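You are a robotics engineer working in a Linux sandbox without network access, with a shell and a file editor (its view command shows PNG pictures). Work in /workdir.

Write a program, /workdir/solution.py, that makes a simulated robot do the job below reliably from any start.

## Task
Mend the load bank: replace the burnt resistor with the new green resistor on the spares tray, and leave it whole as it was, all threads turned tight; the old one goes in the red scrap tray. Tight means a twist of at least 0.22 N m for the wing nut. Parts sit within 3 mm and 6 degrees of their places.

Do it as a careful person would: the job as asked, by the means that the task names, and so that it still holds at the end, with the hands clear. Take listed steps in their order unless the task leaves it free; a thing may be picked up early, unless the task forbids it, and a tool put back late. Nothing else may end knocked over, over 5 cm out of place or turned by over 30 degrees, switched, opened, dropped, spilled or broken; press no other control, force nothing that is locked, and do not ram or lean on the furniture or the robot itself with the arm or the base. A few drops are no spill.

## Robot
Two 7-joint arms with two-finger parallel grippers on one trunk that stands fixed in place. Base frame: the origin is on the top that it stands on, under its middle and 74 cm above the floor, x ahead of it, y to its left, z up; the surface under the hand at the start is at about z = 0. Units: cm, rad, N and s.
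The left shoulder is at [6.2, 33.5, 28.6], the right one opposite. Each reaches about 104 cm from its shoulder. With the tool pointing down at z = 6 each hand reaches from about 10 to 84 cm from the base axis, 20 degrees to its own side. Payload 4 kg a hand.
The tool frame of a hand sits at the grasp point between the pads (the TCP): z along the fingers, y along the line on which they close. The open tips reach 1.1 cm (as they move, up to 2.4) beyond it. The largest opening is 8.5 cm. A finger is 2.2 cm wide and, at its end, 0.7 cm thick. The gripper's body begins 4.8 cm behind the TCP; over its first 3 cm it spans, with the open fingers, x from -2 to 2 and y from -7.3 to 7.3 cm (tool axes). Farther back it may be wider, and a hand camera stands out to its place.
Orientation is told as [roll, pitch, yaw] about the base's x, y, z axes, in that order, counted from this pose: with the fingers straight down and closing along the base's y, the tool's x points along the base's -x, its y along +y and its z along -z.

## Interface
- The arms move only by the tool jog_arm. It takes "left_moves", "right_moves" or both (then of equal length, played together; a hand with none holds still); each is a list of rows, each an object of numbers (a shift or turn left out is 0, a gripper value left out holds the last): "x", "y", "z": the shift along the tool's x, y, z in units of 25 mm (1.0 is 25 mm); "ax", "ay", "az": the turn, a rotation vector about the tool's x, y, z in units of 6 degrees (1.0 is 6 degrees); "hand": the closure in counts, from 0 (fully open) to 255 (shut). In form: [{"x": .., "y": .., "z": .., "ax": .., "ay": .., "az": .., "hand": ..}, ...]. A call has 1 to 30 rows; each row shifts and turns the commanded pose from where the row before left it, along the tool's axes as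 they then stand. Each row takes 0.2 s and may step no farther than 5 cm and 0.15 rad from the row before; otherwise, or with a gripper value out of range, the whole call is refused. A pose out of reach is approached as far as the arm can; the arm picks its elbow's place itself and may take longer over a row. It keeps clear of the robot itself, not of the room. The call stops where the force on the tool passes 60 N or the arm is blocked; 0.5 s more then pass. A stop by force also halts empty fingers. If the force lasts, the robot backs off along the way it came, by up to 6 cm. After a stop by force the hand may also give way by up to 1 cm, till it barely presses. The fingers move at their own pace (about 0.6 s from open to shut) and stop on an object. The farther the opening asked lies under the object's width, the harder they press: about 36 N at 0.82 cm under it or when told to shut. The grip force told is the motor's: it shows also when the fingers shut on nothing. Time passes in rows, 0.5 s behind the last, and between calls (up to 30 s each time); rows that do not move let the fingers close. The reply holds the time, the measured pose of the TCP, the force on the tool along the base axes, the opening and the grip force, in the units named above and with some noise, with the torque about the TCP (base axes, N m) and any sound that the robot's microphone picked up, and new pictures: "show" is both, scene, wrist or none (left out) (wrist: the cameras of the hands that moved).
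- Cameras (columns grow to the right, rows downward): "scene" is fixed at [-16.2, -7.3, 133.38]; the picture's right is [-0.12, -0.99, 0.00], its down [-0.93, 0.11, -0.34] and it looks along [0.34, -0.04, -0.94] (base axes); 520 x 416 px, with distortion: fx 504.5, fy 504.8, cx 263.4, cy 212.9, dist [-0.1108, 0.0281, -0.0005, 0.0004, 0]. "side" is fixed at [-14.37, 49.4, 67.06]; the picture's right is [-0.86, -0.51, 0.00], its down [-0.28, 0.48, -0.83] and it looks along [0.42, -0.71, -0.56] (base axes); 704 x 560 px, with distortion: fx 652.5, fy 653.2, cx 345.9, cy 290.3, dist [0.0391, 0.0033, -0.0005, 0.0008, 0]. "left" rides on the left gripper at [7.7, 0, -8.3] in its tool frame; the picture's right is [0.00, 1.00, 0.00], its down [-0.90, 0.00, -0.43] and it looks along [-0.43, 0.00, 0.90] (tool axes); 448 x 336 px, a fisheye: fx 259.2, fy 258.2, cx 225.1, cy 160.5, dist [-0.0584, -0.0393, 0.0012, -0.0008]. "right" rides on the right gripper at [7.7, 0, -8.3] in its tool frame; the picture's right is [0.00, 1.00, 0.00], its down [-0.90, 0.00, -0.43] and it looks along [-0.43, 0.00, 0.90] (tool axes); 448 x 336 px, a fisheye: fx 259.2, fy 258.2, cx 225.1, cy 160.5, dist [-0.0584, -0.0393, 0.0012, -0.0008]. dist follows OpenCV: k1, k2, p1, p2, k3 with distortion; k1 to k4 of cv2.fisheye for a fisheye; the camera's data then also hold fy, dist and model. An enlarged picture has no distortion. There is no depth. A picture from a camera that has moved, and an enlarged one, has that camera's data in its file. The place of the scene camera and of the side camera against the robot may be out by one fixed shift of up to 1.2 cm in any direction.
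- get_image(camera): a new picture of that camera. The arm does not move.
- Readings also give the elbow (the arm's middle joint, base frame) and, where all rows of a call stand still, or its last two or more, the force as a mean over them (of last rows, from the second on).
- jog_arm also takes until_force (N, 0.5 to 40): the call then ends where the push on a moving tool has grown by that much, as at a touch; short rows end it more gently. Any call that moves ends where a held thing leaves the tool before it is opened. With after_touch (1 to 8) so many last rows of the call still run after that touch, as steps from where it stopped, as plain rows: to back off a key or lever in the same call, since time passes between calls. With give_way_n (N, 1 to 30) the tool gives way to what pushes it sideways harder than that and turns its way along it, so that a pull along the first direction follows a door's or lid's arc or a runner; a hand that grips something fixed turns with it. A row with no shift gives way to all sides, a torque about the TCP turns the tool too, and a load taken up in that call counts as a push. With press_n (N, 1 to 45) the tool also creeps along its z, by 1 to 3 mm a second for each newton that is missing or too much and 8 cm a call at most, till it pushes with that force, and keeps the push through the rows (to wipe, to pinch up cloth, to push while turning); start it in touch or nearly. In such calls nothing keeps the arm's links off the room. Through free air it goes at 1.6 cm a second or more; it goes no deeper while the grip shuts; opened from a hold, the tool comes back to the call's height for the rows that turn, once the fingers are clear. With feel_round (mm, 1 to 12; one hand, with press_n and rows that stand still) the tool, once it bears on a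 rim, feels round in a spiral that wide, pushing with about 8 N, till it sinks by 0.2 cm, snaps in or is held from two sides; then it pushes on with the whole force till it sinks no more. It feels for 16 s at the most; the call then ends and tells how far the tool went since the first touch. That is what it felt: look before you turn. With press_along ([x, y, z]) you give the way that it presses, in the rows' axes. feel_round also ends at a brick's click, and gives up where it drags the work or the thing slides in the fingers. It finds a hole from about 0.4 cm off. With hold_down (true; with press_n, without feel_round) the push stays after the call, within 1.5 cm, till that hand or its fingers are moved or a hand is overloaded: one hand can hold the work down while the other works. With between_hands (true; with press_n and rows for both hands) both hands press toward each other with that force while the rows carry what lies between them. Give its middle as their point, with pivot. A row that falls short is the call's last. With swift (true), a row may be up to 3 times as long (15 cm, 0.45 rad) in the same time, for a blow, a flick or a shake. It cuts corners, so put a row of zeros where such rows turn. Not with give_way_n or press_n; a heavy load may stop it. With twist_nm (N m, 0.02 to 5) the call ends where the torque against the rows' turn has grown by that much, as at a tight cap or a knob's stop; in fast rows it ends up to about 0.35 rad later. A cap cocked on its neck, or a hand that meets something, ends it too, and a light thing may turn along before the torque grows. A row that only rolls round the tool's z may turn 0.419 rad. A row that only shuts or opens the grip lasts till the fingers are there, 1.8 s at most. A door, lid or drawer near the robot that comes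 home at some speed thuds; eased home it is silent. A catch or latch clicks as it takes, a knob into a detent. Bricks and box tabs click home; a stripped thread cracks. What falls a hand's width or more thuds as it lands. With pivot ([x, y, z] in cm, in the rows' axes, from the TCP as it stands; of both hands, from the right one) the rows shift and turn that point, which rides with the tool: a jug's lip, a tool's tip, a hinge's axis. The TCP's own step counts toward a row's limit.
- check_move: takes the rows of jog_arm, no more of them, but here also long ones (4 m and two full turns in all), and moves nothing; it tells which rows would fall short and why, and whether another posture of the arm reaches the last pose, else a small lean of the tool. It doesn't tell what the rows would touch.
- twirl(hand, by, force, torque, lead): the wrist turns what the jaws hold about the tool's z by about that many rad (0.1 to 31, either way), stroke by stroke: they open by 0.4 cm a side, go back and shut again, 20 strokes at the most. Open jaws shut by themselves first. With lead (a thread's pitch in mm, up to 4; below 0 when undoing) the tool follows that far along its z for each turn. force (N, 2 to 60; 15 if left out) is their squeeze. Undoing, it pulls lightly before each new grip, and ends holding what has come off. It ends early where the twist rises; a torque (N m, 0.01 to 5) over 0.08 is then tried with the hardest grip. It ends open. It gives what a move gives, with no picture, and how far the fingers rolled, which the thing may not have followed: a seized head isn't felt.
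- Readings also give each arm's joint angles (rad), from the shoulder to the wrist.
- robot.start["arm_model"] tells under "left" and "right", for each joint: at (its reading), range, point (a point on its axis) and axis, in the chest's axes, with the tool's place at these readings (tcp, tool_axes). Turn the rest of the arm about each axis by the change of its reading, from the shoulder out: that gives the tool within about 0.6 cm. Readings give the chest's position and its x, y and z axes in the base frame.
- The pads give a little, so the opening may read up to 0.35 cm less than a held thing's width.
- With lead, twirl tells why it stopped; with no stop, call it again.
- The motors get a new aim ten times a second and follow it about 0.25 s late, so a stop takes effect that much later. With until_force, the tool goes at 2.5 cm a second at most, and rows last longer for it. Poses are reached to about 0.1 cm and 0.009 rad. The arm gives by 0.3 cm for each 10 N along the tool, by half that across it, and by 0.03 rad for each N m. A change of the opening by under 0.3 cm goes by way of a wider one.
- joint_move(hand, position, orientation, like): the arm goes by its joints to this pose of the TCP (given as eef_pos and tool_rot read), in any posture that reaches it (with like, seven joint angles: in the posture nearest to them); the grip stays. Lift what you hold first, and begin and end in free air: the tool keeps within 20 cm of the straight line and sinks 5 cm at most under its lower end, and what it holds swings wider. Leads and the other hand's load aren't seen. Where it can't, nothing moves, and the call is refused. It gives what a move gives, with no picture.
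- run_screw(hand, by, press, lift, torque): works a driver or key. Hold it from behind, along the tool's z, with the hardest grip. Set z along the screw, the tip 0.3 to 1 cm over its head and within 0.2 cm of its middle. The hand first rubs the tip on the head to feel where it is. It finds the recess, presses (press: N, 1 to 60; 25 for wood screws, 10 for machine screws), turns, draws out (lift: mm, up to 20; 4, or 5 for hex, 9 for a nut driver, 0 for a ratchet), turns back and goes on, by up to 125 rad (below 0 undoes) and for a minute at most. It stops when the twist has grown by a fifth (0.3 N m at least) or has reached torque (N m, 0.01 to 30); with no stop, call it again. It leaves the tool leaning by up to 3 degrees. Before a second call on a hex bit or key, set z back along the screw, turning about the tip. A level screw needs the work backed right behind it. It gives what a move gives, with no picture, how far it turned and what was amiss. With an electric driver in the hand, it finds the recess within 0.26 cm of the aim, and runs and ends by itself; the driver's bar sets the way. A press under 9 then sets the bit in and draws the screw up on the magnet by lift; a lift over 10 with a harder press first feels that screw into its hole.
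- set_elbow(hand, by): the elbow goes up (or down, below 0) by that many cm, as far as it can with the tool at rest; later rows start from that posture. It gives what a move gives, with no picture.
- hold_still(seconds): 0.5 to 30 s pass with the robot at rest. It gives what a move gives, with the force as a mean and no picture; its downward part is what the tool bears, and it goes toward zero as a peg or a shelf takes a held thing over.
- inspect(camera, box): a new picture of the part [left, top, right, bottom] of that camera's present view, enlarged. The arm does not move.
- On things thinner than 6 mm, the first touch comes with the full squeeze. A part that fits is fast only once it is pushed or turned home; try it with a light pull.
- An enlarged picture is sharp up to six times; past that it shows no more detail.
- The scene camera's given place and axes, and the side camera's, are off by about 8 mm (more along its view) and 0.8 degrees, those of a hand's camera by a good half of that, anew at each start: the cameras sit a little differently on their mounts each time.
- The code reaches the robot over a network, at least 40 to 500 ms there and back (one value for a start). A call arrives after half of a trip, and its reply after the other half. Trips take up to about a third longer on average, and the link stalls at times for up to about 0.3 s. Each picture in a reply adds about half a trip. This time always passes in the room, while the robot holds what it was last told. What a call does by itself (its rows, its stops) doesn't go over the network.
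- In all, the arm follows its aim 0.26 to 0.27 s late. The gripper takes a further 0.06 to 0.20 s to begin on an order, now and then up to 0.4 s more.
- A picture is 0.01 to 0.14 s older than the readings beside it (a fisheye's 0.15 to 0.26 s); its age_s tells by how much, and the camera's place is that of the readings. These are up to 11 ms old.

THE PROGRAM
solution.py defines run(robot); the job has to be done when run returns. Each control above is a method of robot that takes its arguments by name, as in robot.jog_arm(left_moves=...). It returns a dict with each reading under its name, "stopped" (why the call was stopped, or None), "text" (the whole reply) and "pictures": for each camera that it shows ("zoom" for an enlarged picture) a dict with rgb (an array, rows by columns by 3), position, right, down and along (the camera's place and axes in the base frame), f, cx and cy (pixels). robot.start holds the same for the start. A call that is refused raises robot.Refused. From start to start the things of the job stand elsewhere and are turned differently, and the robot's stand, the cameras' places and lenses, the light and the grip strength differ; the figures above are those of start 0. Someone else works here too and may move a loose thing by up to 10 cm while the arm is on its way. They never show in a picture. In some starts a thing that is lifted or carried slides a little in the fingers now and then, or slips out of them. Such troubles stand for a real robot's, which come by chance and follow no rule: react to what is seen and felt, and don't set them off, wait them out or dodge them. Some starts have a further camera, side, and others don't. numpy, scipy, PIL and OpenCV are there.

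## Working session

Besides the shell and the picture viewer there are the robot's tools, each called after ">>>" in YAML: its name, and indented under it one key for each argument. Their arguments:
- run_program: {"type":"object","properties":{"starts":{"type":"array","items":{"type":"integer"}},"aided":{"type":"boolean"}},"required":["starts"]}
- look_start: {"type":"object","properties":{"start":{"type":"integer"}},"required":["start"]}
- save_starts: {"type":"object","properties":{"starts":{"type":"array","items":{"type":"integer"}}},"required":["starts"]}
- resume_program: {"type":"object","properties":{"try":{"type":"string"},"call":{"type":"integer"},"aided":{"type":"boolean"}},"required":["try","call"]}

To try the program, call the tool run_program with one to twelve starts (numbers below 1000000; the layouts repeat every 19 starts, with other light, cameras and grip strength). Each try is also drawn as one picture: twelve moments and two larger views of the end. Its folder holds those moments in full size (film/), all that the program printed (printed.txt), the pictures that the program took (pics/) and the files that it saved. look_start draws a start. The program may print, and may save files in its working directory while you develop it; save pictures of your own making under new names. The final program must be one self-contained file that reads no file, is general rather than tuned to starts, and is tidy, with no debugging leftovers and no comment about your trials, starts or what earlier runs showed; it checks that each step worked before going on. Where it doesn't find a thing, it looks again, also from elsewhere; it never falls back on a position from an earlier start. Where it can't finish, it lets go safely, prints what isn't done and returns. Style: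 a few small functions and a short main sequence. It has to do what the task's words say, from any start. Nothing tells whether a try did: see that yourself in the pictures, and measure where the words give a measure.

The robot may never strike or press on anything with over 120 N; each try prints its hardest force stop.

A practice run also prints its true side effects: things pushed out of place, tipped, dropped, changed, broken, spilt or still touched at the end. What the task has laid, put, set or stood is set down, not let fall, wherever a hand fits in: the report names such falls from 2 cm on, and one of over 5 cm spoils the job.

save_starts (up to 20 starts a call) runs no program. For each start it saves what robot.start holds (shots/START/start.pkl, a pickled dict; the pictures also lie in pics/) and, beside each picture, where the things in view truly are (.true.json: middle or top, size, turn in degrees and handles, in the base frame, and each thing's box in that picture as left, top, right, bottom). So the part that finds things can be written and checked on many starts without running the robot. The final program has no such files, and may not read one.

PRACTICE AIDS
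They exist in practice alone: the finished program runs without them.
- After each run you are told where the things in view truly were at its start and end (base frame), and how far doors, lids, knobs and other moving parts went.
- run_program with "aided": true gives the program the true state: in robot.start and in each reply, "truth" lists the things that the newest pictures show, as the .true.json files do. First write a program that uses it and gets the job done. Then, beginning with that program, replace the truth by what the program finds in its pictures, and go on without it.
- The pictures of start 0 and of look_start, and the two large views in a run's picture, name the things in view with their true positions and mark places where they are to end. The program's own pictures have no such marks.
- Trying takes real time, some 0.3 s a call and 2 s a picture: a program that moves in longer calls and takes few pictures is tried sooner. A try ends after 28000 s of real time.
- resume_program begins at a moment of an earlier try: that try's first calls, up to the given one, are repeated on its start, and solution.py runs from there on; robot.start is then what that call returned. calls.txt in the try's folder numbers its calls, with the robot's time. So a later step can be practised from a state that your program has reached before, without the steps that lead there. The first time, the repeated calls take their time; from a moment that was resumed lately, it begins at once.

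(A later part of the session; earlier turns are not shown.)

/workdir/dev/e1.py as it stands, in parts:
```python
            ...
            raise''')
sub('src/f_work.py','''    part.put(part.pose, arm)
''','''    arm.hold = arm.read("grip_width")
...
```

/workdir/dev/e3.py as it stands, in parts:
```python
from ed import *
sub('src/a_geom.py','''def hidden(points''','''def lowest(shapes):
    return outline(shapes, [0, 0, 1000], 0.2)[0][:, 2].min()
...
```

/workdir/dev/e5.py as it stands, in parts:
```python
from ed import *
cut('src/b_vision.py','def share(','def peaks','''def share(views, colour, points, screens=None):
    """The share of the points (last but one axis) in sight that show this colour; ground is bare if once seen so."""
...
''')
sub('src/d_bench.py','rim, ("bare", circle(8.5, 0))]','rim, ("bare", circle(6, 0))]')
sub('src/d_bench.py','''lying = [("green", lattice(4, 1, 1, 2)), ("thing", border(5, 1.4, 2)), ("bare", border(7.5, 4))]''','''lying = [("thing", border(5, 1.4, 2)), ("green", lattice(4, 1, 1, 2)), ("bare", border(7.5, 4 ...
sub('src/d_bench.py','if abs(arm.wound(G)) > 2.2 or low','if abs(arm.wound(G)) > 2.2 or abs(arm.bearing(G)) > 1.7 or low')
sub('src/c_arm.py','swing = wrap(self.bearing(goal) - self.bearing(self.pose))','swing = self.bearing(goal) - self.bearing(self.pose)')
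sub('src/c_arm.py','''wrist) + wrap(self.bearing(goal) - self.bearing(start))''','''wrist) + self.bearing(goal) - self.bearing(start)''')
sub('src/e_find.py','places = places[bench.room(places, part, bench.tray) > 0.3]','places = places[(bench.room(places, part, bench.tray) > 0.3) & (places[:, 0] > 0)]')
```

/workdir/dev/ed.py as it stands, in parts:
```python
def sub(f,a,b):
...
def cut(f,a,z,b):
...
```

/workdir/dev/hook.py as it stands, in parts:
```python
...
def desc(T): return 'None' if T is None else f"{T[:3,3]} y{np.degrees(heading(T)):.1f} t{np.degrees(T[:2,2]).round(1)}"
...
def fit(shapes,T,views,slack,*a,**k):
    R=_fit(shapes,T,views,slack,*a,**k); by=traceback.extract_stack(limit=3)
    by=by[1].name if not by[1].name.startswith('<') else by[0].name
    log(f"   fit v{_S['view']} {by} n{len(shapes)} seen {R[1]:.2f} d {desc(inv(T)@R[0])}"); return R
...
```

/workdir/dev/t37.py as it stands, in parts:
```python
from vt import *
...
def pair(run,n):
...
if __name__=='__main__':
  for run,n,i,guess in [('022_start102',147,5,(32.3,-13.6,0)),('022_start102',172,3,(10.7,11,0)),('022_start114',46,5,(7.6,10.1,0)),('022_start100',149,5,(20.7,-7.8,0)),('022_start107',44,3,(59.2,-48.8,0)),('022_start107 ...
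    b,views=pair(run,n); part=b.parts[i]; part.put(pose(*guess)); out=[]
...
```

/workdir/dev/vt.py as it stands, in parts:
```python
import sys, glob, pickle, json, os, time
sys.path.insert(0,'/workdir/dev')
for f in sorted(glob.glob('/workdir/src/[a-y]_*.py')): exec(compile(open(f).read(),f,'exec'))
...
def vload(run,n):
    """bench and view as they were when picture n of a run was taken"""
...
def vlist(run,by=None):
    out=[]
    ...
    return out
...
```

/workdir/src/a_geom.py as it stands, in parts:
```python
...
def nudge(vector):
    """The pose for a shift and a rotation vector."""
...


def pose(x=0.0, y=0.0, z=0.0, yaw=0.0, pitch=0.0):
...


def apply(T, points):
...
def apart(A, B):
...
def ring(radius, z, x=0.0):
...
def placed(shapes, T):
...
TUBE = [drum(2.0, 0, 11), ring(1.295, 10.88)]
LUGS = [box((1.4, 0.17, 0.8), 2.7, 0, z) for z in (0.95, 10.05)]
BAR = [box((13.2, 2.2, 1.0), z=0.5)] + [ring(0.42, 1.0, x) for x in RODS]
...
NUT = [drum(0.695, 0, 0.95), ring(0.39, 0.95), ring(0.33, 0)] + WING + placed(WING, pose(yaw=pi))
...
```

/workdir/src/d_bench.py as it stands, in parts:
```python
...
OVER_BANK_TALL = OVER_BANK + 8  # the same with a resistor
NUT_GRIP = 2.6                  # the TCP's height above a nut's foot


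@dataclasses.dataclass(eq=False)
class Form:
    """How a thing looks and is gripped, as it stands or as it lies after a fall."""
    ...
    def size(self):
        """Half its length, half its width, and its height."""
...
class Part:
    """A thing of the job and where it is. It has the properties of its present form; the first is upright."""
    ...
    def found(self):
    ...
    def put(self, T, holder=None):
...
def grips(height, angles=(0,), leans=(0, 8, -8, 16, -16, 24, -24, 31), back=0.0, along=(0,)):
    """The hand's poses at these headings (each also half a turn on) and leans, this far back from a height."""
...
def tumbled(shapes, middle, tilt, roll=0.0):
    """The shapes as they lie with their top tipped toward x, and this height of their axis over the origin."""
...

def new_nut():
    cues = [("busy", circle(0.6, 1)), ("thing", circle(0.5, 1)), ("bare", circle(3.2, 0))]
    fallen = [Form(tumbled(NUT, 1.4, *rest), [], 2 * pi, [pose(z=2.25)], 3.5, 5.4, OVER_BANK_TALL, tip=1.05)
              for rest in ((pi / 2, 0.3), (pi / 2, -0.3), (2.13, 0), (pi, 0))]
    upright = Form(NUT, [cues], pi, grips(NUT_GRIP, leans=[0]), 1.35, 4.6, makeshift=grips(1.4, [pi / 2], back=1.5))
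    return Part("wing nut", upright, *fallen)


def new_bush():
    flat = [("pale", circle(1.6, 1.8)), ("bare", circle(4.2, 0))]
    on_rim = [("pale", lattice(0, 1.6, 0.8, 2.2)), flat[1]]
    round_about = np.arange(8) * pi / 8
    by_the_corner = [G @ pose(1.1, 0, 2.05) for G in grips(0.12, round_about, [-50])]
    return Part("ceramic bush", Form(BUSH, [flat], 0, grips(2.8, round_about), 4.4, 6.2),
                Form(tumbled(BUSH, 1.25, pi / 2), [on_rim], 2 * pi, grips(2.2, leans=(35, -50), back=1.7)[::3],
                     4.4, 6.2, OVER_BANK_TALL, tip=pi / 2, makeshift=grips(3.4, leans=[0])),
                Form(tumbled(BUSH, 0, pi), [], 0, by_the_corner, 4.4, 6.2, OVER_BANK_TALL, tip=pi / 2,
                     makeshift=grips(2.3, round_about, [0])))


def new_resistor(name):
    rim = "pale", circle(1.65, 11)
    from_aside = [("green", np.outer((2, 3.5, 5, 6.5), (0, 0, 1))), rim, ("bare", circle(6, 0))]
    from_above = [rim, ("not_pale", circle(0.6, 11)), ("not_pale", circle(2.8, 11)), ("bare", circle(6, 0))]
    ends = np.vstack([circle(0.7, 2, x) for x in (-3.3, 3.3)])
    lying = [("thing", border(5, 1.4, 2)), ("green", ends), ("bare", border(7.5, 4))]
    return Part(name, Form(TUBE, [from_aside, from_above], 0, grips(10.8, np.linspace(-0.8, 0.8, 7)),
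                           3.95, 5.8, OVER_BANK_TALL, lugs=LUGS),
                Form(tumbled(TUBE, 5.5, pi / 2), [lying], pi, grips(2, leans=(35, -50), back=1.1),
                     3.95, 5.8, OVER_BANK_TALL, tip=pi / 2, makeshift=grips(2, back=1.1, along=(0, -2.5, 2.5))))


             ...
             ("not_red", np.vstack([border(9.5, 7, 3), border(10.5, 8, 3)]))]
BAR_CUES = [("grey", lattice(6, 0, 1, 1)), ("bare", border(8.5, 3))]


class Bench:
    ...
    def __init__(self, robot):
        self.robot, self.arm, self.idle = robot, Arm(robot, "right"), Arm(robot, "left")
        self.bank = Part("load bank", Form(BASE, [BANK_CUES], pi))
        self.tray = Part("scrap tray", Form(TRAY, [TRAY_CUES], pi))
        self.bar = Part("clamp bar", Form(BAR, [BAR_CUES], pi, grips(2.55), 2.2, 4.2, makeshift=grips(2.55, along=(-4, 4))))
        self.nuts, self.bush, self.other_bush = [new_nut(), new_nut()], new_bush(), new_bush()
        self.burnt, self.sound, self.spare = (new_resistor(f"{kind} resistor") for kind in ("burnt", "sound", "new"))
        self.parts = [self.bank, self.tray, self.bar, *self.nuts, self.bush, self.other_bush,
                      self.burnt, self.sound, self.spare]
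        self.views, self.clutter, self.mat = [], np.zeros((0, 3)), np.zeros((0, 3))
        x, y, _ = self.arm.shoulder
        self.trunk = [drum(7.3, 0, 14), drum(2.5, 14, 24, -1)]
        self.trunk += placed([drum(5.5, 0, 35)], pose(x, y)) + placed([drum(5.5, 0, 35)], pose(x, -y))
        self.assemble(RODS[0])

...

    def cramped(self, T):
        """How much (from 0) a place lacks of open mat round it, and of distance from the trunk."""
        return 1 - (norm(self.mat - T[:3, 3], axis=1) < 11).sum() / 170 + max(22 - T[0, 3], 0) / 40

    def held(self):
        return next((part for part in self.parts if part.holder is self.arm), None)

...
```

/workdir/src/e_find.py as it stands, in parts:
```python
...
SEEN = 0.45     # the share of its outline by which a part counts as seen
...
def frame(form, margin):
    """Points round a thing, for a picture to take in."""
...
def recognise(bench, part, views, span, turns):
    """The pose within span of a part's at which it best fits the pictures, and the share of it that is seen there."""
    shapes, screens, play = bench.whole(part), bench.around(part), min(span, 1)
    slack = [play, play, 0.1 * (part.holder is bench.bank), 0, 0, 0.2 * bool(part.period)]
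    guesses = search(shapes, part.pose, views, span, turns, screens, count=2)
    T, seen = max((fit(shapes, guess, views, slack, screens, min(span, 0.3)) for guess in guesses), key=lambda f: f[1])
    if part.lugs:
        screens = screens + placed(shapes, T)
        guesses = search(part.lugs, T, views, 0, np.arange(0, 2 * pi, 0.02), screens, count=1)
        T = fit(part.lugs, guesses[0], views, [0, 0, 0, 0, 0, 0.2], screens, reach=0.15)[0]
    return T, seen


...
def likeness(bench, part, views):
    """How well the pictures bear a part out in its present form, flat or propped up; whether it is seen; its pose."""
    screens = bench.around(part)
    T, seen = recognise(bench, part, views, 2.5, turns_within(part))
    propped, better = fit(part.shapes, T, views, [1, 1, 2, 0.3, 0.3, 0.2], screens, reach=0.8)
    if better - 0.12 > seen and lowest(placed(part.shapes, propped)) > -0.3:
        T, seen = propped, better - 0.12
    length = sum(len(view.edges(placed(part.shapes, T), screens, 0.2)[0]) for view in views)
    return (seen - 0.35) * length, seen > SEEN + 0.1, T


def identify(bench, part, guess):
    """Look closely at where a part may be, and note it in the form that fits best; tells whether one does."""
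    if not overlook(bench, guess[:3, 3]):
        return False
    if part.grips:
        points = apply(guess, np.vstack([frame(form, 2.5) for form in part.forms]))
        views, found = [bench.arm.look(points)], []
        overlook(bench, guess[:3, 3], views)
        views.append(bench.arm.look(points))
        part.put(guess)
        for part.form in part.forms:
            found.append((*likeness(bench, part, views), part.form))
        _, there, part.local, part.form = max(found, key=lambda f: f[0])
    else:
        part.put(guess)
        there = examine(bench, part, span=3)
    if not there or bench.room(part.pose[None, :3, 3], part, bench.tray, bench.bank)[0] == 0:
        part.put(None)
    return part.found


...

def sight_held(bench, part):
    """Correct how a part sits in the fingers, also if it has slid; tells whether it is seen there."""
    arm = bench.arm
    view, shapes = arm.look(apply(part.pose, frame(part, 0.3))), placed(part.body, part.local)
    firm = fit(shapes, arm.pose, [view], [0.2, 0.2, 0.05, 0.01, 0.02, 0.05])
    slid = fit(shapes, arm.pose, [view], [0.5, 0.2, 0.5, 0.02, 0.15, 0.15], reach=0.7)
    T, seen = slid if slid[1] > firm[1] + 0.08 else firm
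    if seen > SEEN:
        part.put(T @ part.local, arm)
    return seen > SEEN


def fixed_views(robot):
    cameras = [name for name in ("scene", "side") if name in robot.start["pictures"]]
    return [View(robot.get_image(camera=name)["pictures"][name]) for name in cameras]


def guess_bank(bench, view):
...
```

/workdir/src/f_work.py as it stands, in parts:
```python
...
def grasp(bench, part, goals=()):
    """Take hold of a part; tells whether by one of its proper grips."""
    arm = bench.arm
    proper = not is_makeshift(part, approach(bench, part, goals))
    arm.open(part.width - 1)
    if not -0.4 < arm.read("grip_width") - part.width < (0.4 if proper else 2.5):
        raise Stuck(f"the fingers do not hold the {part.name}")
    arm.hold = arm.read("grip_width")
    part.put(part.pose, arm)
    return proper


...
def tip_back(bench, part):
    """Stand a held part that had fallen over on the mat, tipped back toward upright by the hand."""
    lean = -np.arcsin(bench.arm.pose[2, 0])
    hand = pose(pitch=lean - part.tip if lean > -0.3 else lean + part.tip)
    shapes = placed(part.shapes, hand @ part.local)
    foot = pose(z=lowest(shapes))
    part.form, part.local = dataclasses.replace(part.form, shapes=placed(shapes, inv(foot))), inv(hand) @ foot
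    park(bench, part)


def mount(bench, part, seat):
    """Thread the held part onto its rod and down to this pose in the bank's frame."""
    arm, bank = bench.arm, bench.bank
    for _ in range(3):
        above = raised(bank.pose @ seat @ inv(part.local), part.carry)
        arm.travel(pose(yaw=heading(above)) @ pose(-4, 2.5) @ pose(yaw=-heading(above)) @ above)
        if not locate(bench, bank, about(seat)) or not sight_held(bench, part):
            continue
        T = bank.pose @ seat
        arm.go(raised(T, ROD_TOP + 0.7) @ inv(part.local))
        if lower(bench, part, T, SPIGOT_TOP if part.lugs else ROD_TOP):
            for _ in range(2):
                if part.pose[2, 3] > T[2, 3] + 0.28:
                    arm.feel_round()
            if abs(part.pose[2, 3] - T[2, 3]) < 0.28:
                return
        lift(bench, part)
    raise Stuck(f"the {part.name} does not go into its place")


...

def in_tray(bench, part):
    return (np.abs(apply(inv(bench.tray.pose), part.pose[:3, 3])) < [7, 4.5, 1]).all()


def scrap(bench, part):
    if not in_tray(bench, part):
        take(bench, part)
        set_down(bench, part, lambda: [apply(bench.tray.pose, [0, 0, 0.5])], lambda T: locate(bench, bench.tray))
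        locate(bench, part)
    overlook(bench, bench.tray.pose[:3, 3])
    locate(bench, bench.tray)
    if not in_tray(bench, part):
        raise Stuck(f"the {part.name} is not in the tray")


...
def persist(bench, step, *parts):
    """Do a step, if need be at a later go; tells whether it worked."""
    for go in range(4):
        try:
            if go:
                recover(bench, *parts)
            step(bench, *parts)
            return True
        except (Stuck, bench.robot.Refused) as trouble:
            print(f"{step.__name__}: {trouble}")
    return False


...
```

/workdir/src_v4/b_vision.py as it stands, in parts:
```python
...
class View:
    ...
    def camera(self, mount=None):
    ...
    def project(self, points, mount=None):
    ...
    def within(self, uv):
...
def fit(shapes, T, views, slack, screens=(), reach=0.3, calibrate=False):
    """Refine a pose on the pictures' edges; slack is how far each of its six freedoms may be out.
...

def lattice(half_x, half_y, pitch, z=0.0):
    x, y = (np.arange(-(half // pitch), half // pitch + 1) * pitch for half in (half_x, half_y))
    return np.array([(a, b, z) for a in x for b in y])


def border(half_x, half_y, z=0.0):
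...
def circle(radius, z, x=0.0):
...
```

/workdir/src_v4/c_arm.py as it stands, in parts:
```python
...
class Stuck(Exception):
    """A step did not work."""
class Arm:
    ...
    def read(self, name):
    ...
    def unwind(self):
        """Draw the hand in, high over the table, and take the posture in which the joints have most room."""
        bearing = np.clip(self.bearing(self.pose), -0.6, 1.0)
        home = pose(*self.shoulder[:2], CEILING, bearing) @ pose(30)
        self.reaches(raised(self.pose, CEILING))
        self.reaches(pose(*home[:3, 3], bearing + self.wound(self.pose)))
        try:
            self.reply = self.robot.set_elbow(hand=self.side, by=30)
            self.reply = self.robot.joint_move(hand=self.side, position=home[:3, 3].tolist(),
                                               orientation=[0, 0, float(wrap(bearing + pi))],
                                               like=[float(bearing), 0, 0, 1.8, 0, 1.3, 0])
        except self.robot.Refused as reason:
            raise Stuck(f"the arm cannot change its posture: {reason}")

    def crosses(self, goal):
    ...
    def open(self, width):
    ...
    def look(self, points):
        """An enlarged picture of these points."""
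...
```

```bash
cd /workdir && cp -r src src_v5 && cat > /tmp/e4.py <<'E'
import sys; sys.path.insert(0,'/workdir/dev')
from ed import *
f='src/a_geom.py'
sub(f,'''LUGS = [''','''BANDS = [ring(2.03, z) for z in (0.6, 1.3, 9.7, 10.4)]
LUGS = [''')
f='src/c_arm.py'
sub(f,'''        except self.robot.Refused as reason:
            raise Stuck(f"the arm cannot change its posture: {reason}")
''','''        except self.robot.Refused as reason:
            print(f"the arm keeps its posture: {reason}")
''')
f='src/d_bench.py'
sub(f,'tumbled(TUBE, 5.5, pi / 2)','tumbled(TUBE + BANDS, 5.5, pi / 2)')
sub(f,'''NUT_GRIP = 2.6                  # the TCP's height above a nut's foot
''','''NUT_GRIP = 2.6                  # the TCP's height above a nut's foot
ROUND_ABOUT = np.arange(8) * pi / 8
''')
cut(f,'def new_nut(','def new_bush(','''def new_nut():
    cues = [("busy", circle(0.6, 1)), ("thing", circle(0.5, 1)), ("bare", circle(3.2, 0))]
    anyhow = grips(1.2, ROUND_ABOUT, back=1.7)
    fallen = [Form(tumbled(NUT, 1.4, *rest), [], 2 * pi, [pose(z=2.25)], 3.5, 5.4, OVER_BANK_TALL, tip=1.05, makeshift=anyhow)
              for rest in ((pi / 2, 0.3), (pi / 2, -0.3), (2.13, 0), (pi, 0))]
    return Part("wing nut", Form(NUT, [cues], pi, grips(NUT_GRIP, leans=[0]), 1.35, 4.6, makeshift=anyhow), *fallen)


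def new_bar():
    cues = [("grey", lattice(6, 0, 1, 1)), ("bare", border(8.5, 3))]
    return Part("clamp bar", Form(BAR, [cues], pi, grips(2.55), 2.2, 4.2, makeshift=grips(2.55, along=(-4, 4))),
                Form(placed(BAR, nudge([0, 0.5, 1.1, pi / 2, 0, 0])), [], pi, grips(3.55, leans=[0]), 1.0, 2.4,
                     OVER_BANK_TALL, tip=0.6, makeshift=grips(3.2, along=(-4, 0, 4))))


''')
sub(f,'''    round_about = np.arange(8) * pi / 8
''','')
s=open('/workdir/'+f).read().replace('round_about','ROUND_ABOUT'); open('/workdir/'+f,'w').write(s)
sub(f,'''BAR_CUES = [("grey", lattice(6, 0, 1, 1)), ("bare", border(8.5, 3))]
''','')
cut(f,'        self.bar = Part(','        self.burnt, self.sound','''        self.nuts, self.bar, self.bush, self.other_bush = [new_nut(), new_nut()], new_bar(), new_bush(), new_bush()
''')
cut(f,'    def cramped(','    def held(','''    def cramped(self, T):
        """How much (from 0) a place lacks of open mat round it, and of distance from the trunk and the shoulder."""
        lacks = 22 - T[0, 3], 36 - apart(T, pose(*self.arm.shoulder))
        return 1 - (norm(self.mat - T[:3, 3], axis=1) < 11).sum() / 170 + np.maximum(lacks, 0).sum() / 40

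''')
f='src/e_find.py'
sub(f,'''    propped, better = fit(part.shapes, T, views, [1, 1, 2, 0.3, 0.3, 0.2], screens, reach=0.8)
''','''    sight = views[0].camera()[:3, 3] - T[:3, 3]
    starts = [T] + [pose(*1.6 * sight / sight[2]) @ T @ pose(pitch=p) for p in (-0.25, 0, 0.25) if part.size[0] > 4]
    propped, better = best_fit(part.shapes, starts, views, [1, 1, 2, 0.3, 0.3, 0.2], screens, reach=0.8)
''')
sub(f,'''    T, seen = max((fit(shapes, guess, views, slack, screens, min(span, 0.3)) for guess in guesses), key=lambda f: f[1])
''','''    T, seen = best_fit(shapes, guesses, views, slack, screens, min(span, 0.3))
''')
cut(f,'def sight_held(','def fixed_views(','''def sight_held(bench, part):
    """Correct how a part sits in the fingers, also if it has slid or turned there; tells whether it is seen."""
    arm = bench.arm
    view, shapes = arm.look(apply(part.pose, frame(part, 0.3))), placed(part.body, part.local)
    T, seen = fit(shapes, arm.pose, [view], [0.2, 0.2, 0.05, 0.01, 0.02, 0.05])
    slides = [pose(z=-1.5 - drop, pitch=pitch) @ pose(z=1.5) for drop in (0, 0.8, 1.6) for pitch in (0, -0.25, 0.25, -0.5, 0.5)]
    slides += [pose(yaw=turn) for turn in (-0.45, -0.3, -0.15, 0.15, 0.3, 0.45) if part in bench.nuts]
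    starts = [arm.pose @ slide for slide in (slides if seen < 0.7 else slides[:1])]
    slid, better = best_fit(shapes, starts, [view], [0.5, 0.2, 0.5, 0.02, 0.15, 0.15], reach=0.7)
    if better > seen + 0.08:
        T, seen = slid, better
    if seen > SEEN:
        part.put(T @ part.local, arm)
    return seen > SEEN


''')
sub('src/b_vision.py','''def lattice(half_x''','''def best_fit(shapes, starts, *others, **options):
    """The best of the fits from several poses."""
    return max((fit(shapes, T, *others, **options) for T in starts), key=lambda found: found[1])


def lattice(half_x''')
f='src/f_work.py'
sub(f,'''    arm.open(part.width - 1)
    if not -0.4 < arm.read("grip_width") - part.width < (0.4 if proper else 2.5):
''','''    arm.open(part.width - 1 if proper else 0)
    if abs(arm.read("grip_width") - part.width) > 0.4 if proper else arm.read("grip_width") < 0.7:
''')
sub(f,'''    hand = pose(pitch=lean - part.tip if lean > -0.3 else lean + part.tip)
''','''    hand = pose(pitch=lean - part.tip if lean > -0.3 else lean + part.tip)
    if part is bench.bar:
        hand = nudge([0, 0, 0, part.tip, 0, 0])
''')
sub(f,'''    arm, bank = bench.arm, bench.bank
    for _ in range(3):
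        above =''','''    arm, bank, gripped = bench.arm, bench.bank, part.local
    for _ in range(3):
        above =''')
sub(f,'''            continue
        T = bank.pose @ seat
''','''            continue
        T, slide = bank.pose @ seat, inv(gripped) @ part.local
        if norm(slide[:3, 3]) > 1 or norm(slide[:2, 2]) > 0.12:
            raise Stuck(f"the {part.name} has slid in the fingers")
''')
cut(f,'def in_tray(','def scrap(','''def in_tray(bench, part):
    corners = apply(inv(bench.tray.pose) @ part.pose, frame(part, -0.5))
    return (np.abs(corners[:, :2]) < [8.3, 5.8]).all() and corners[:, 2].min() < 1


''')
sub(f,'for go in range(4):','for go in range(6):')
E
python3 /tmp/e4.py && sed -i "s/by=by\[1\].name if not by\[1\].name.startswith('<') else by\[0\].name/by=[f.name for f in traceback.extract_stack()[:-1] if f.name[0]!='<' and f.name!='best_fit'][-1]/" dev/hook.py && ./build.sh dev/slips.py && cat > dev/t44.py <<'E'
from vt import *
from t37 import pair
# bar on its side
for r in ('023_start128','022_start108'):
    for n in vlist(r,['identify']):
        b,v=vload(r,n)
        if b.bar.found or n-1 not in vlist(r,['identify']) or (n>75 and r[2]=='3') or n>90: continue
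        b,views=pair(r,n); t=[t for v in views for t in v.truth if t['name']=='clamp bar' and t['tilt']>45]
        at=(24.6,-14,0) if r[2]=='3' else (12.2,8.6,0)
        if not all(v.within(v.project(np.array([at]))).all() for v in views): continue
        part=b.bar; part.put(pose(*at)); out=[]
        for k,part.form in enumerate(part.forms):
            s,there,T=likeness(b,part,views); out.append((round(s),bool(there),k,T))
        print(r,n,[o[:2] for o in out],desc(max(out,key=lambda o:o[0])[3]))
for r,n,at in [('022_start100',139,(37.1,0,0)),('022_start107',106,(38.3,-58.2,0)),('022_start108',46,(35.4,17.7,0)),('022_start114',64,(19.7,-7.9,0))]:
    b,views=pair(r,n); part=b.bar; part.put(pose(*at)); out=[]
    for k,part.form in enumerate(part.forms):
        s,there,T=likeness(b,part,views); out.append((round(s),bool(there),k,T))
    print(r,n,[o[:2] for o in out],desc(max(out,key=lambda o:o[0])[3]))
E
OMP_NUM_THREADS=1 python3 dev/t44.py
```

```text
1480 solution.py
023_start128 59 [(-3, False), (57, False)] [ 21.423 -11.701   2.919] yaw 84.85 tilt [5.489 1.077]
023_start128 62 [(-4, False), (154, True)] [ 24.42  -13.899   0.   ] yaw 74.10 tilt [0. 0.]
023_start128 65 [(54, False), (255, True)] [ 24.427 -13.966   0.   ] yaw 74.05 tilt [0. 0.]
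023_start128 72 [(88, False), (252, True)] [ 24.414 -13.951   0.   ] yaw 74.05 tilt [0. 0.]
023_start128 73 [(132, True), (188, True)] [ 24.419 -13.934   0.   ] yaw 74.08 tilt [0. 0.]
023_start128 74 [(72, True), (195, True)] [ 24.404 -13.906   0.   ] yaw 74.22 tilt [0. 0.]
022_start108 84 [(5, False), (259, True)] [11.52   9.402  0.   ] yaw 38.78 tilt [0. 0.]
022_start100 139 [(190, True), (42, False)] [37.006  0.037  0.   ] yaw -41.41 tilt [0. 0.]
022_start107 106 [(255, True), (22, False)] [ 38.37  -58.194   0.663] yaw -21.82 tilt [-6.725 -0.933]
022_start108 46 [(149, True), (11, False)] [35.371 17.753  0.   ] yaw -73.94 tilt [0. 0.]
022_start114 64 [(200, True), (37, False)] [19.754 -7.931  0.86 ] yaw -38.69 tilt [-6.55  3.39]
```

```bash
cd /workdir && ls && wc -l src/*.py && cat build.sh && ls runs | tail -30 && df -h /workdir | tail -1 && free -m
```

```text
__pycache__
build.sh
dev
pics
runs
shots
solution.py
src
src_v1
src_v2
src_v3
src_v4
src_v5
start0
view
  146 src/a_geom.py
  209 src/b_vision.py
  179 src/c_arm.py
  219 src/d_bench.py
  256 src/e_find.py
  362 src/f_work.py
 1371 total
#!/bin/bash
# build.sh            -> final program;  build.sh dev/x.py -> with the dev hook and that main
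cd /workdir
if [ -z "$1" ]; then cat src/*.py > solution.py; else cat src/*.py dev/hook.py "$@" > solution.py; fi
python3 -m py_compile solution.py && wc -l solution.py
020_start92
020_start94
021_start76
021_start77
021_start78
021_start79
021_start80
021_start81
021_start82
021_start84
021_start87
021_start88
021_start90
021_start91
022_start100
022_start102
022_start107
022_start108
022_start110
022_start114
023_start115
023_start116
023_start117
023_start118
023_start120
023_start122
023_start123
023_start125
023_start128
023_start130
/dev/vda        252G  4.8G   77G   6% /
               total        used        free      shared  buff/cache   available
Mem:            3987         387        3221          13         642        3599
Swap:              0           0           0
```

```bash
cd /workdir && cat src/a_geom.py src/b_vision.py
```

```text
"""Mend the load bank with the right arm, guided by its hand camera and by touch."""
import dataclasses
import functools

import cv2
import numpy as np
from numpy import cos, pi, sin
from numpy.linalg import inv, norm
from scipy.optimize import least_squares
from scipy.spatial.transform import Rotation


# ---------------------------------------------------------------- poses (4 x 4, cm and rad)

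def nudge(vector):
    """The pose for a shift and a rotation vector."""
    T = np.eye(4)
    T[:3, 3] = vector[:3]
    T[:3, :3] = Rotation.from_rotvec(vector[3:]).as_matrix()
    return T


def pose(x=0.0, y=0.0, z=0.0, yaw=0.0, pitch=0.0):
    return nudge([x, y, z, 0, 0, yaw]) @ nudge([0, 0, 0, 0, pitch, 0])


def apply(T, points):
    return np.asarray(points) @ T[:3, :3].T + T[:3, 3]


def raised(T, height):
    """The pose moved straight up or down to this height."""
    return pose(z=height - T[2, 3]) @ T


def heading(T):
    return np.arctan2(T[1, 0], T[0, 0])


def wrap(angle, period=2 * pi):
    return (angle + period / 2) % period - period / 2


def apart(A, B):
    return norm(A[:2, 3] - B[:2, 3])


def unit(vectors):
    return vectors / (norm(vectors, axis=-1, keepdims=True) + 1e-9)


# ---------------------------------------------------------------- shapes of the parts

def box(size, x=0.0, y=0.0, z=0.0, pitch=0.0):
    return "box", pose(x, y, z, pitch=pitch) @ np.diag([*np.divide(size, 2), 1])


def drum(radius, low, high, x=0.0):
    return "drum", pose(x, 0, (low + high) / 2) @ np.diag([radius, radius, (high - low) / 2, 1])


def ring(radius, z, x=0.0):
    return "ring", pose(x, 0, z) @ np.diag([radius, radius, 1, 1])


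def prism(*corners):
    """The edges of a prism with this profile from z = -1 to 1, and its faces: rows n with n . p < 1 inside."""
    sides = list(zip(corners, corners[1:] + corners[:1]))
    edges = [((*a, z), (*b, z)) for a, b in sides for z in (-1, 1)] + [((*a, -1), (*a, 1)) for a in corners]
    return edges, np.array([(*inv(side).sum(1), 0) for side in sides] + [(0, 0, -1), (0, 0, 1)])


def placed(shapes, T):
    return [(kind, T @ S) for kind, S in shapes]


RODS = (-4.2, 4.2)
ROD_TOP, THREAD_START, BAR_TOP, SPIGOT_TOP, BASE_TOP, LEAD = 16.8, 16.1, 15.5, 3.1, 1.15, 0.1
BUSH = [drum(2.2, 0.7, 1.8), drum(1.2, 0, 0.7), ring(0.42, 1.8)]
STUD = [drum(0.3, 1.3, ROD_TOP - 0.1), ring(0.2, ROD_TOP)] + placed(BUSH, pose(z=SPIGOT_TOP, pitch=pi))
BASE = [box((17.9, 9.92, BASE_TOP), z=BASE_TOP / 2)] + [shape for x in RODS for shape in placed(STUD, pose(x))]
TUBE = [drum(2.0, 0, 11), ring(1.295, 10.88)]
BANDS = [ring(2.03, z) for z in (0.6, 1.3, 9.7, 10.4)]
LUGS = [box((1.4, 0.17, 0.8), 2.7, 0, z) for z in (0.95, 10.05)]
BAR = [box((13.2, 2.2, 1.0), z=0.5)] + [ring(0.42, 1.0, x) for x in RODS]
WING = [("wing", nudge([1.2, 0, 0.97, pi / 2, 0, 0]) @ np.diag([0.6, 0.83, 0.165, 1]))]
NUT = [drum(0.695, 0, 0.95), ring(0.39, 0.95), ring(0.33, 0)] + WING + placed(WING, pose(yaw=pi))
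TRAY = [wall for s in (-1, 1) for wall in (box((17, 0.5, 3.5), 0, s * 5.75, 1.75), box((0.5, 11, 3.5), s * 8.25, 0, 1.75))]

PRISMS = {"box": prism((-1, -1), (1, -1), (1, 1), (-1, 1)),
          "wing": prism((-0.97, -1), (-0.02, -0.8), (0.95, 0.18), (0.8, 1), (-0.03, 1), (-0.97, 0))}


def outline(shapes, eye, step):
    """Points on the edges of the shapes as seen from the eye, and the edges' directions."""
    points, ways = [], []
    for kind, S in shapes:
        lines = list(PRISMS[kind][0]) if kind in PRISMS else []
        if kind not in PRISMS:
            a = np.linspace(0, 2 * pi, max(12, int(2 * pi * norm(S[:3, 0]) / step)), endpoint=False)
            for z in (1, -1) if kind == "drum" else (0,):
                points.append(apply(S, np.c_[cos(a), sin(a), np.full(len(a), z)]))
                ways.append(np.c_[-sin(a), cos(a), 0 * a] @ S[:3, :3].T)
        x, y, _ = apply(inv(S), eye)
        if kind == "drum" and np.hypot(x, y) > 1.5:
            for a in np.arctan2(y, x) + np.array([-1, 1]) * np.arccos(1 / np.hypot(x, y)):
                lines.append(([cos(a), sin(a), -1], [cos(a), sin(a), 1]))
        for a, b in (apply(S, line) for line in lines):
            count = int(round(norm(b - a) / step))
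            points.append(a + np.outer((np.arange(count) + 0.5) / max(count, 1), b - a))
            ways.append(np.tile(b - a, (count, 1)))
    return np.vstack(points), unit(np.vstack(ways))


def lowest(shapes):
    return outline(shapes, [0, 0, 1000], 0.2)[0][:, 2].min()


def hidden(points, eye, shapes):
    """Which points lie behind or inside the shapes, seen from the eye."""
    out = np.zeros(len(points), bool)
    for kind, S in shapes:
        if kind == "ring":
            continue
        to_unit = inv(S @ np.diag([*(1 - 0.015 / norm(S[:3, :3], axis=0)), 1]))
        p = apply(to_unit, points)
        d, faces = apply(to_unit, eye) - p + 1e-9, PRISMS.get(kind, PRISMS["box"])[1]
        outward = faces @ d.T
        crossing = (1 - faces @ p.T) / outward
        enter, leave = np.where(outward < 0, crossing, 0).max(0), np.where(outward > 0, crossing, 1).min(0)
        if kind == "drum":
            a, b, c = (d[:, :2] ** 2).sum(1), (p * d)[:, :2].sum(1), (p[:, :2] ** 2).sum(1) - 1
            root = np.sqrt(np.maximum(b * b - a * c, 0))
            enter, leave = np.maximum(enter, (-b - root) / a), np.minimum(leave, (root - b) / a)
        out |= enter < leave
    return out


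def gaps(points, shapes):
    """Each point's distance from the room that the shapes sweep as they come down along their z."""
    out = np.full(len(points), np.inf)
    for _, S in shapes:
        p = apply(inv(S), points)
        beyond = np.maximum(np.c_[np.abs(p[:, :2]), -p[:, 2]] - 1, 0)
        out = np.minimum(out, norm(beyond * norm(S[:3, :3], axis=0), axis=1))
    return out


# ---------------------------------------------------------------- seeing

def sample(image, uv):
    """The image's values at these pixel places; zero outside it."""
    flat = np.ascontiguousarray(uv, np.float32).reshape(-1, 1, 2)
    parts = [cv2.remap(image, flat[i:i + 30000], None, cv2.INTER_LINEAR) for i in range(0, len(flat), 30000)]
    return np.concatenate(parts).reshape(uv.shape[:-1] + image.shape[2:])


class View:
    """A picture with its camera; for the hand camera also the tool's pose and the fingers."""

    def __init__(self, picture, tool=np.eye(4), fingers=(), mount=np.eye(4)):
        self.lens, self.tool, self.fingers, self.mount = picture, tool, list(fingers), mount
        self.told = np.eye(4)
        self.told[:3] = np.array([picture[key] for key in ("right", "down", "along", "position")]).T
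        self.light = np.log(cv2.GaussianBlur(picture["rgb"].astype(np.float32), (0, 0), 0.8) + 20)
        gx, gy = (cv2.Sobel(self.light, -1, *order, scale=1 / 8) for order in ((1, 0), (0, 1)))
        self.grain = np.dstack([(gx * gx - gy * gy).mean(2), (2 * gx * gy).mean(2)])
        self.grain /= np.sqrt(norm(self.grain, axis=2, keepdims=True)) + 1e-9
        self.faint = max(2.5 * np.median(norm(self.grain, axis=2)), 0.008)

    def colours(self):
        """Masks of the colours that matter, judged against the mat; "any" is what the hand leaves in sight."""
        light = np.log(cv2.GaussianBlur(self.lens["rgb"].astype(np.float32), (0, 0), 1.0) + 5)
        tint, level = light[..., [0, 2]] - light[..., [1]], light[..., 1]
        votes, *bins = np.histogram2d(*tint.reshape(-1, 2).T, 50, [(-0.4, 0.1)] * 2,
                                      weights=((level > 4) * np.clip(-tint.mean(2), 0, 0.12) ** 3).ravel())
        peak = np.unravel_index(cv2.GaussianBlur(votes, (0, 0), 1.5).argmax(), votes.shape)
        tint -= [bins[0][peak[0]] + 0.005, bins[1][peak[1]] + 0.005]
        mat = (norm(tint, axis=2) < 0.08) & (level > 3.4)
        red, green = tint[..., 0] > 0.7, (tint[..., 0] < 0.05) & (tint[..., 1] < -0.15)
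        grey, level = ~(mat | red | green), level - np.median(level[mat])
        sight = (light.max(2) > 2.8) * np.uint8(255)
        for shape in self.fingers:
            corners = self.project(outline([shape], self.camera()[:3, 3], 0.3)[0])
            hull = cv2.convexHull(np.clip(corners, -2000, 2000).round().astype(np.int32))
            cv2.polylines(cv2.fillConvexPoly(sight, hull, 0), [hull], True, 0, 4)
        pale, busy = grey & (level > -0.2), cv2.dilate(norm(self.grain, axis=2), None) > 3 * self.faint
        masks = dict(any=True, mat=mat, red=red, not_red=~red, green=green, grey=grey, dark=grey & (level < 0.05),
                     pale=pale, not_pale=~pale, thing=green | grey, busy=busy, bare=(mat | red) & ~busy)
        return {name: mask * sight for name, mask in masks.items()}

    def shows(self, colour, uv):
        """How much (0 to 1) of this colour there is at these pixel places."""
        return sample(self.colours[colour], uv) / np.float32(255)

    def without(self, shapes):
        """The same view with these shapes out of sight."""
        return View(self.lens, self.tool, self.fingers + shapes, self.mount)

    def camera(self, mount=None):
        return self.tool @ (self.mount if mount is None else mount) @ inv(self.tool) @ self.told

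    def project(self, points, mount=None):
        lens = self.lens
        x, y, z = np.moveaxis(apply(inv(self.camera(mount)), points), -1, 0)
        k, r = lens.get("dist", np.zeros(4)), np.hypot(x, y) + 1e-9
        if lens.get("model") == "fisheye":
            a = np.minimum(np.arctan2(r, z), 1.3)
            bent = a * (1 + k[0] * a ** 2 + k[1] * a ** 4 + k[2] * a ** 6 + k[3] * a ** 8)
        else:
            a = r / np.maximum(z, r / 2)
            bent = a * (1 + k[0] * a ** 2 + k[1] * a ** 4)
        return np.stack([lens["f"] * bent * x / r + lens["cx"],
                         lens.get("fy", lens["f"]) * bent * y / r + lens["cy"]], -1)

    def within(self, uv):
        return np.all((uv > 3) & (uv < np.array(self.light.shape[1::-1]) - 4), -1)

    def scale(self, points):
        """Pixels per cm at these points."""
        return self.lens["f"] / norm(points - self.camera()[:3, 3], axis=-1)

    def edges(self, shapes, screens, step):
        """The shapes' edge points in sight: places, pixels, normals in the picture, pixels per cm."""
        eye = self.camera()[:3, 3]
        points, ways = outline(shapes, eye, step)
        uv = self.project(points)
        along = self.project(points + 0.01 * ways) - uv
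        scale = self.scale(points)
        keep = self.within(uv) & (norm(along, axis=1) > 0.003 * scale)
        keep &= ~hidden(points, eye, shapes + screens + self.fingers)
        return points[keep], uv[keep], unit(along[keep])[:, ::-1] * [1, -1], scale[keep]

    def match(self, shapes, screens, reach):
        """For each edge point in sight the likeliest edge in the picture, and its weight."""
        points, uv, normal, scale = self.edges(shapes, screens, min(6 / self.scale(shapes[0][1][:3, 3]), 0.3))
        if not len(points):
            return points, uv, normal, scale, scale
        spread = np.maximum(reach * scale, 1.2)
        grid = np.linspace(-2.5, 2.5, int(min(20 * spread.max(), 300)) | 1)
        places = uv[:, None] + (spread[:, None] * grid)[..., None] * normal[:, None]
        strength = np.maximum((sample(self.grain, places) * doubled(normal)[:, None]).sum(-1), 0)
        peak = (strength > np.roll(strength, 1, 1)) & (strength >= np.roll(strength, -1, 1))
        peak[:, [0, -1]] = False
        weight = peak * strength ** 2 / (strength ** 2 + self.faint ** 2)
        best = np.arange(len(uv)), (weight * strength ** 0.3 * np.exp(-grid ** 2 / 2)).argmax(1)
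        return points, places[best], normal, spread, weight[best]


def doubled(normal):
    """Directions with twice the angle, so that an edge's two signs count alike."""
    x, y = normal.T
    return np.c_[x * x - y * y, 2 * x * y]


def fit(shapes, T, views, slack, screens=(), reach=0.3, calibrate=False):
    """Refine a pose on the pictures' edges; slack is how far each of its six freedoms may be out.

    Returns the pose and the share of its outline that is seen. With calibrate the hand
    camera's mount is solved for as well.
    """
    slack = np.r_[slack, [0.5] * 3 + [0.02] * 3 if calibrate else [0] * 6]
    free, mount, x = np.eye(12)[slack > 0] * slack, views[0].mount, np.zeros((slack > 0).sum())
    for reach in np.geomspace(reach, 0.025, 6):
        now = T @ nudge((x @ free)[:6])
        found = [view.match(placed(shapes, now), list(screens), reach) for view in views]

        def misses(x):
            moved, aim = T @ nudge((x @ free)[:6]) @ inv(now), mount @ nudge((x @ free)[6:])
            return [((view.project(apply(moved, points), aim) - uv) * normal).sum(1) / spread
                    for view, (points, uv, normal, spread, _) in zip(views, found)]

        def residuals(x):
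            miss = 2 * np.concatenate(misses(x))
            return np.r_[x, trust * np.sign(miss) * np.sqrt(np.log1p(miss ** 2))]

        weight = np.concatenate([f[4] for f in found])
        trust = np.concatenate([f[4] * np.sqrt(40 / max(len(f[4]), 40)) for f in found])
        x = least_squares(residuals, x, max_nfev=8).x
        for view in views:
            view.mount = mount @ nudge((x @ free)[6:])
    seen = weight * (np.abs(np.concatenate(misses(x))) < 1)
    return T @ nudge((x @ free)[:6]), seen.sum() / max(len(seen), 20)


def best_fit(shapes, starts, *others, **options):
    """The best of the fits from several poses."""
    return max((fit(shapes, T, *others, **options) for T in starts), key=lambda found: found[1])


def lattice(half_x, half_y, pitch, z=0.0):
    x, y = (np.arange(-(half // pitch), half // pitch + 1) * pitch for half in (half_x, half_y))
    return np.array([(a, b, z) for a in x for b in y])


def border(half_x, half_y, z=0.0):
    return np.array([(half_x * a, half_y * b, z) for a, b, _ in lattice(1, 1, 0.5) if max(abs(a), abs(b)) == 1])


def circle(radius, z, x=0.0):
    return np.array([(x + radius * cos(a), radius * sin(a), z) for a in np.arange(8) * pi / 4])


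def share(views, colour, points, screens=None):
    """The share of the points (last but one axis) in sight that show this colour; ground is bare if once seen so."""
    hits, seen, pool = 0, 0, np.maximum if colour == "bare" else np.add
    for view in views:
        uv = view.project(points)
        if screens:
            uv[hidden(points, view.camera()[:3, 3], screens)] = -9
        hits, seen = pool(hits, view.shows(colour, uv)), pool(seen, view.shows("any", uv))
    return hits.sum(-1) / (seen + 0.1).sum(-1)


def peaks(scores, places, spacing, count):
    """The (row, column) of the highest scores whose places (columns) lie apart."""
    for _ in range(count):
        i, j = np.unravel_index(scores.argmax(), scores.shape)
        yield i, j
        scores[:, norm(places - places[j], axis=1) < spacing] = -np.inf


def spot(cues, views, places, turns=(0,), count=1):
    """The poses at these places where a thing's colours are met best, each with its score (0 to 1).

    The first colour weighs as much as the others together.
    """
    scores = np.ones((len(turns), len(places)))
    for score, turn in zip(scores, turns):
        for rank, (colour, points) in enumerate(cues):
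            score[score < 0.4 * score.max()] = 0
            likely, weight = np.flatnonzero(score), 0.5 / (len(cues) - 1 if rank else 1)
            for batch in (likely[i:i + 1000] for i in range(0, len(likely), 1000)):
                score[batch] *= share(views, colour, apply(pose(yaw=turn), points) + places[batch, None]) ** weight
    return [(scores[i, j], pose(*places[j], turns[i])) for i, j in peaks(scores, places, 6, count)]


def search(shapes, T, views, span, turns=(0,), screens=(), count=3):
    """The poses within span of T, turned by one of the turns, that lie best on the pictures' edges."""
    size = max(norm(S[:3, :3], axis=0).max() for _, S in shapes)
    scales = [view.scale(T[:3, 3]) for view in views]
    pitch = max(span / 40, 0.08, 1 / max(scales))
    shifts = lattice(span, span, pitch)
    poses = [pose(*T[:3, 3], turn) @ pose(*-T[:3, 3]) @ T for turn in turns]
    scores = np.zeros((len(poses), len(shifts)))
    for view, scale in zip(views, scales):
        field = view.grain / (norm(view.grain, axis=2, keepdims=True) + 2 * view.faint)
        field = cv2.GaussianBlur(field, (0, 0), max(0.6 * pitch * scale, 0.7))
        for score, P in zip(scores, poses):
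            points, _, normal, _ = view.edges(placed(shapes, P), list(screens), size / 7)
            if len(points):
                values = sample(field, view.project(points + shifts[:, None])) * doubled(normal)
                score += values.sum((1, 2)) / np.sqrt(len(points))
    return [pose(*shifts[j]) @ poses[i] for i, j in peaks(scores, shifts, 3 * pitch, count)]
```

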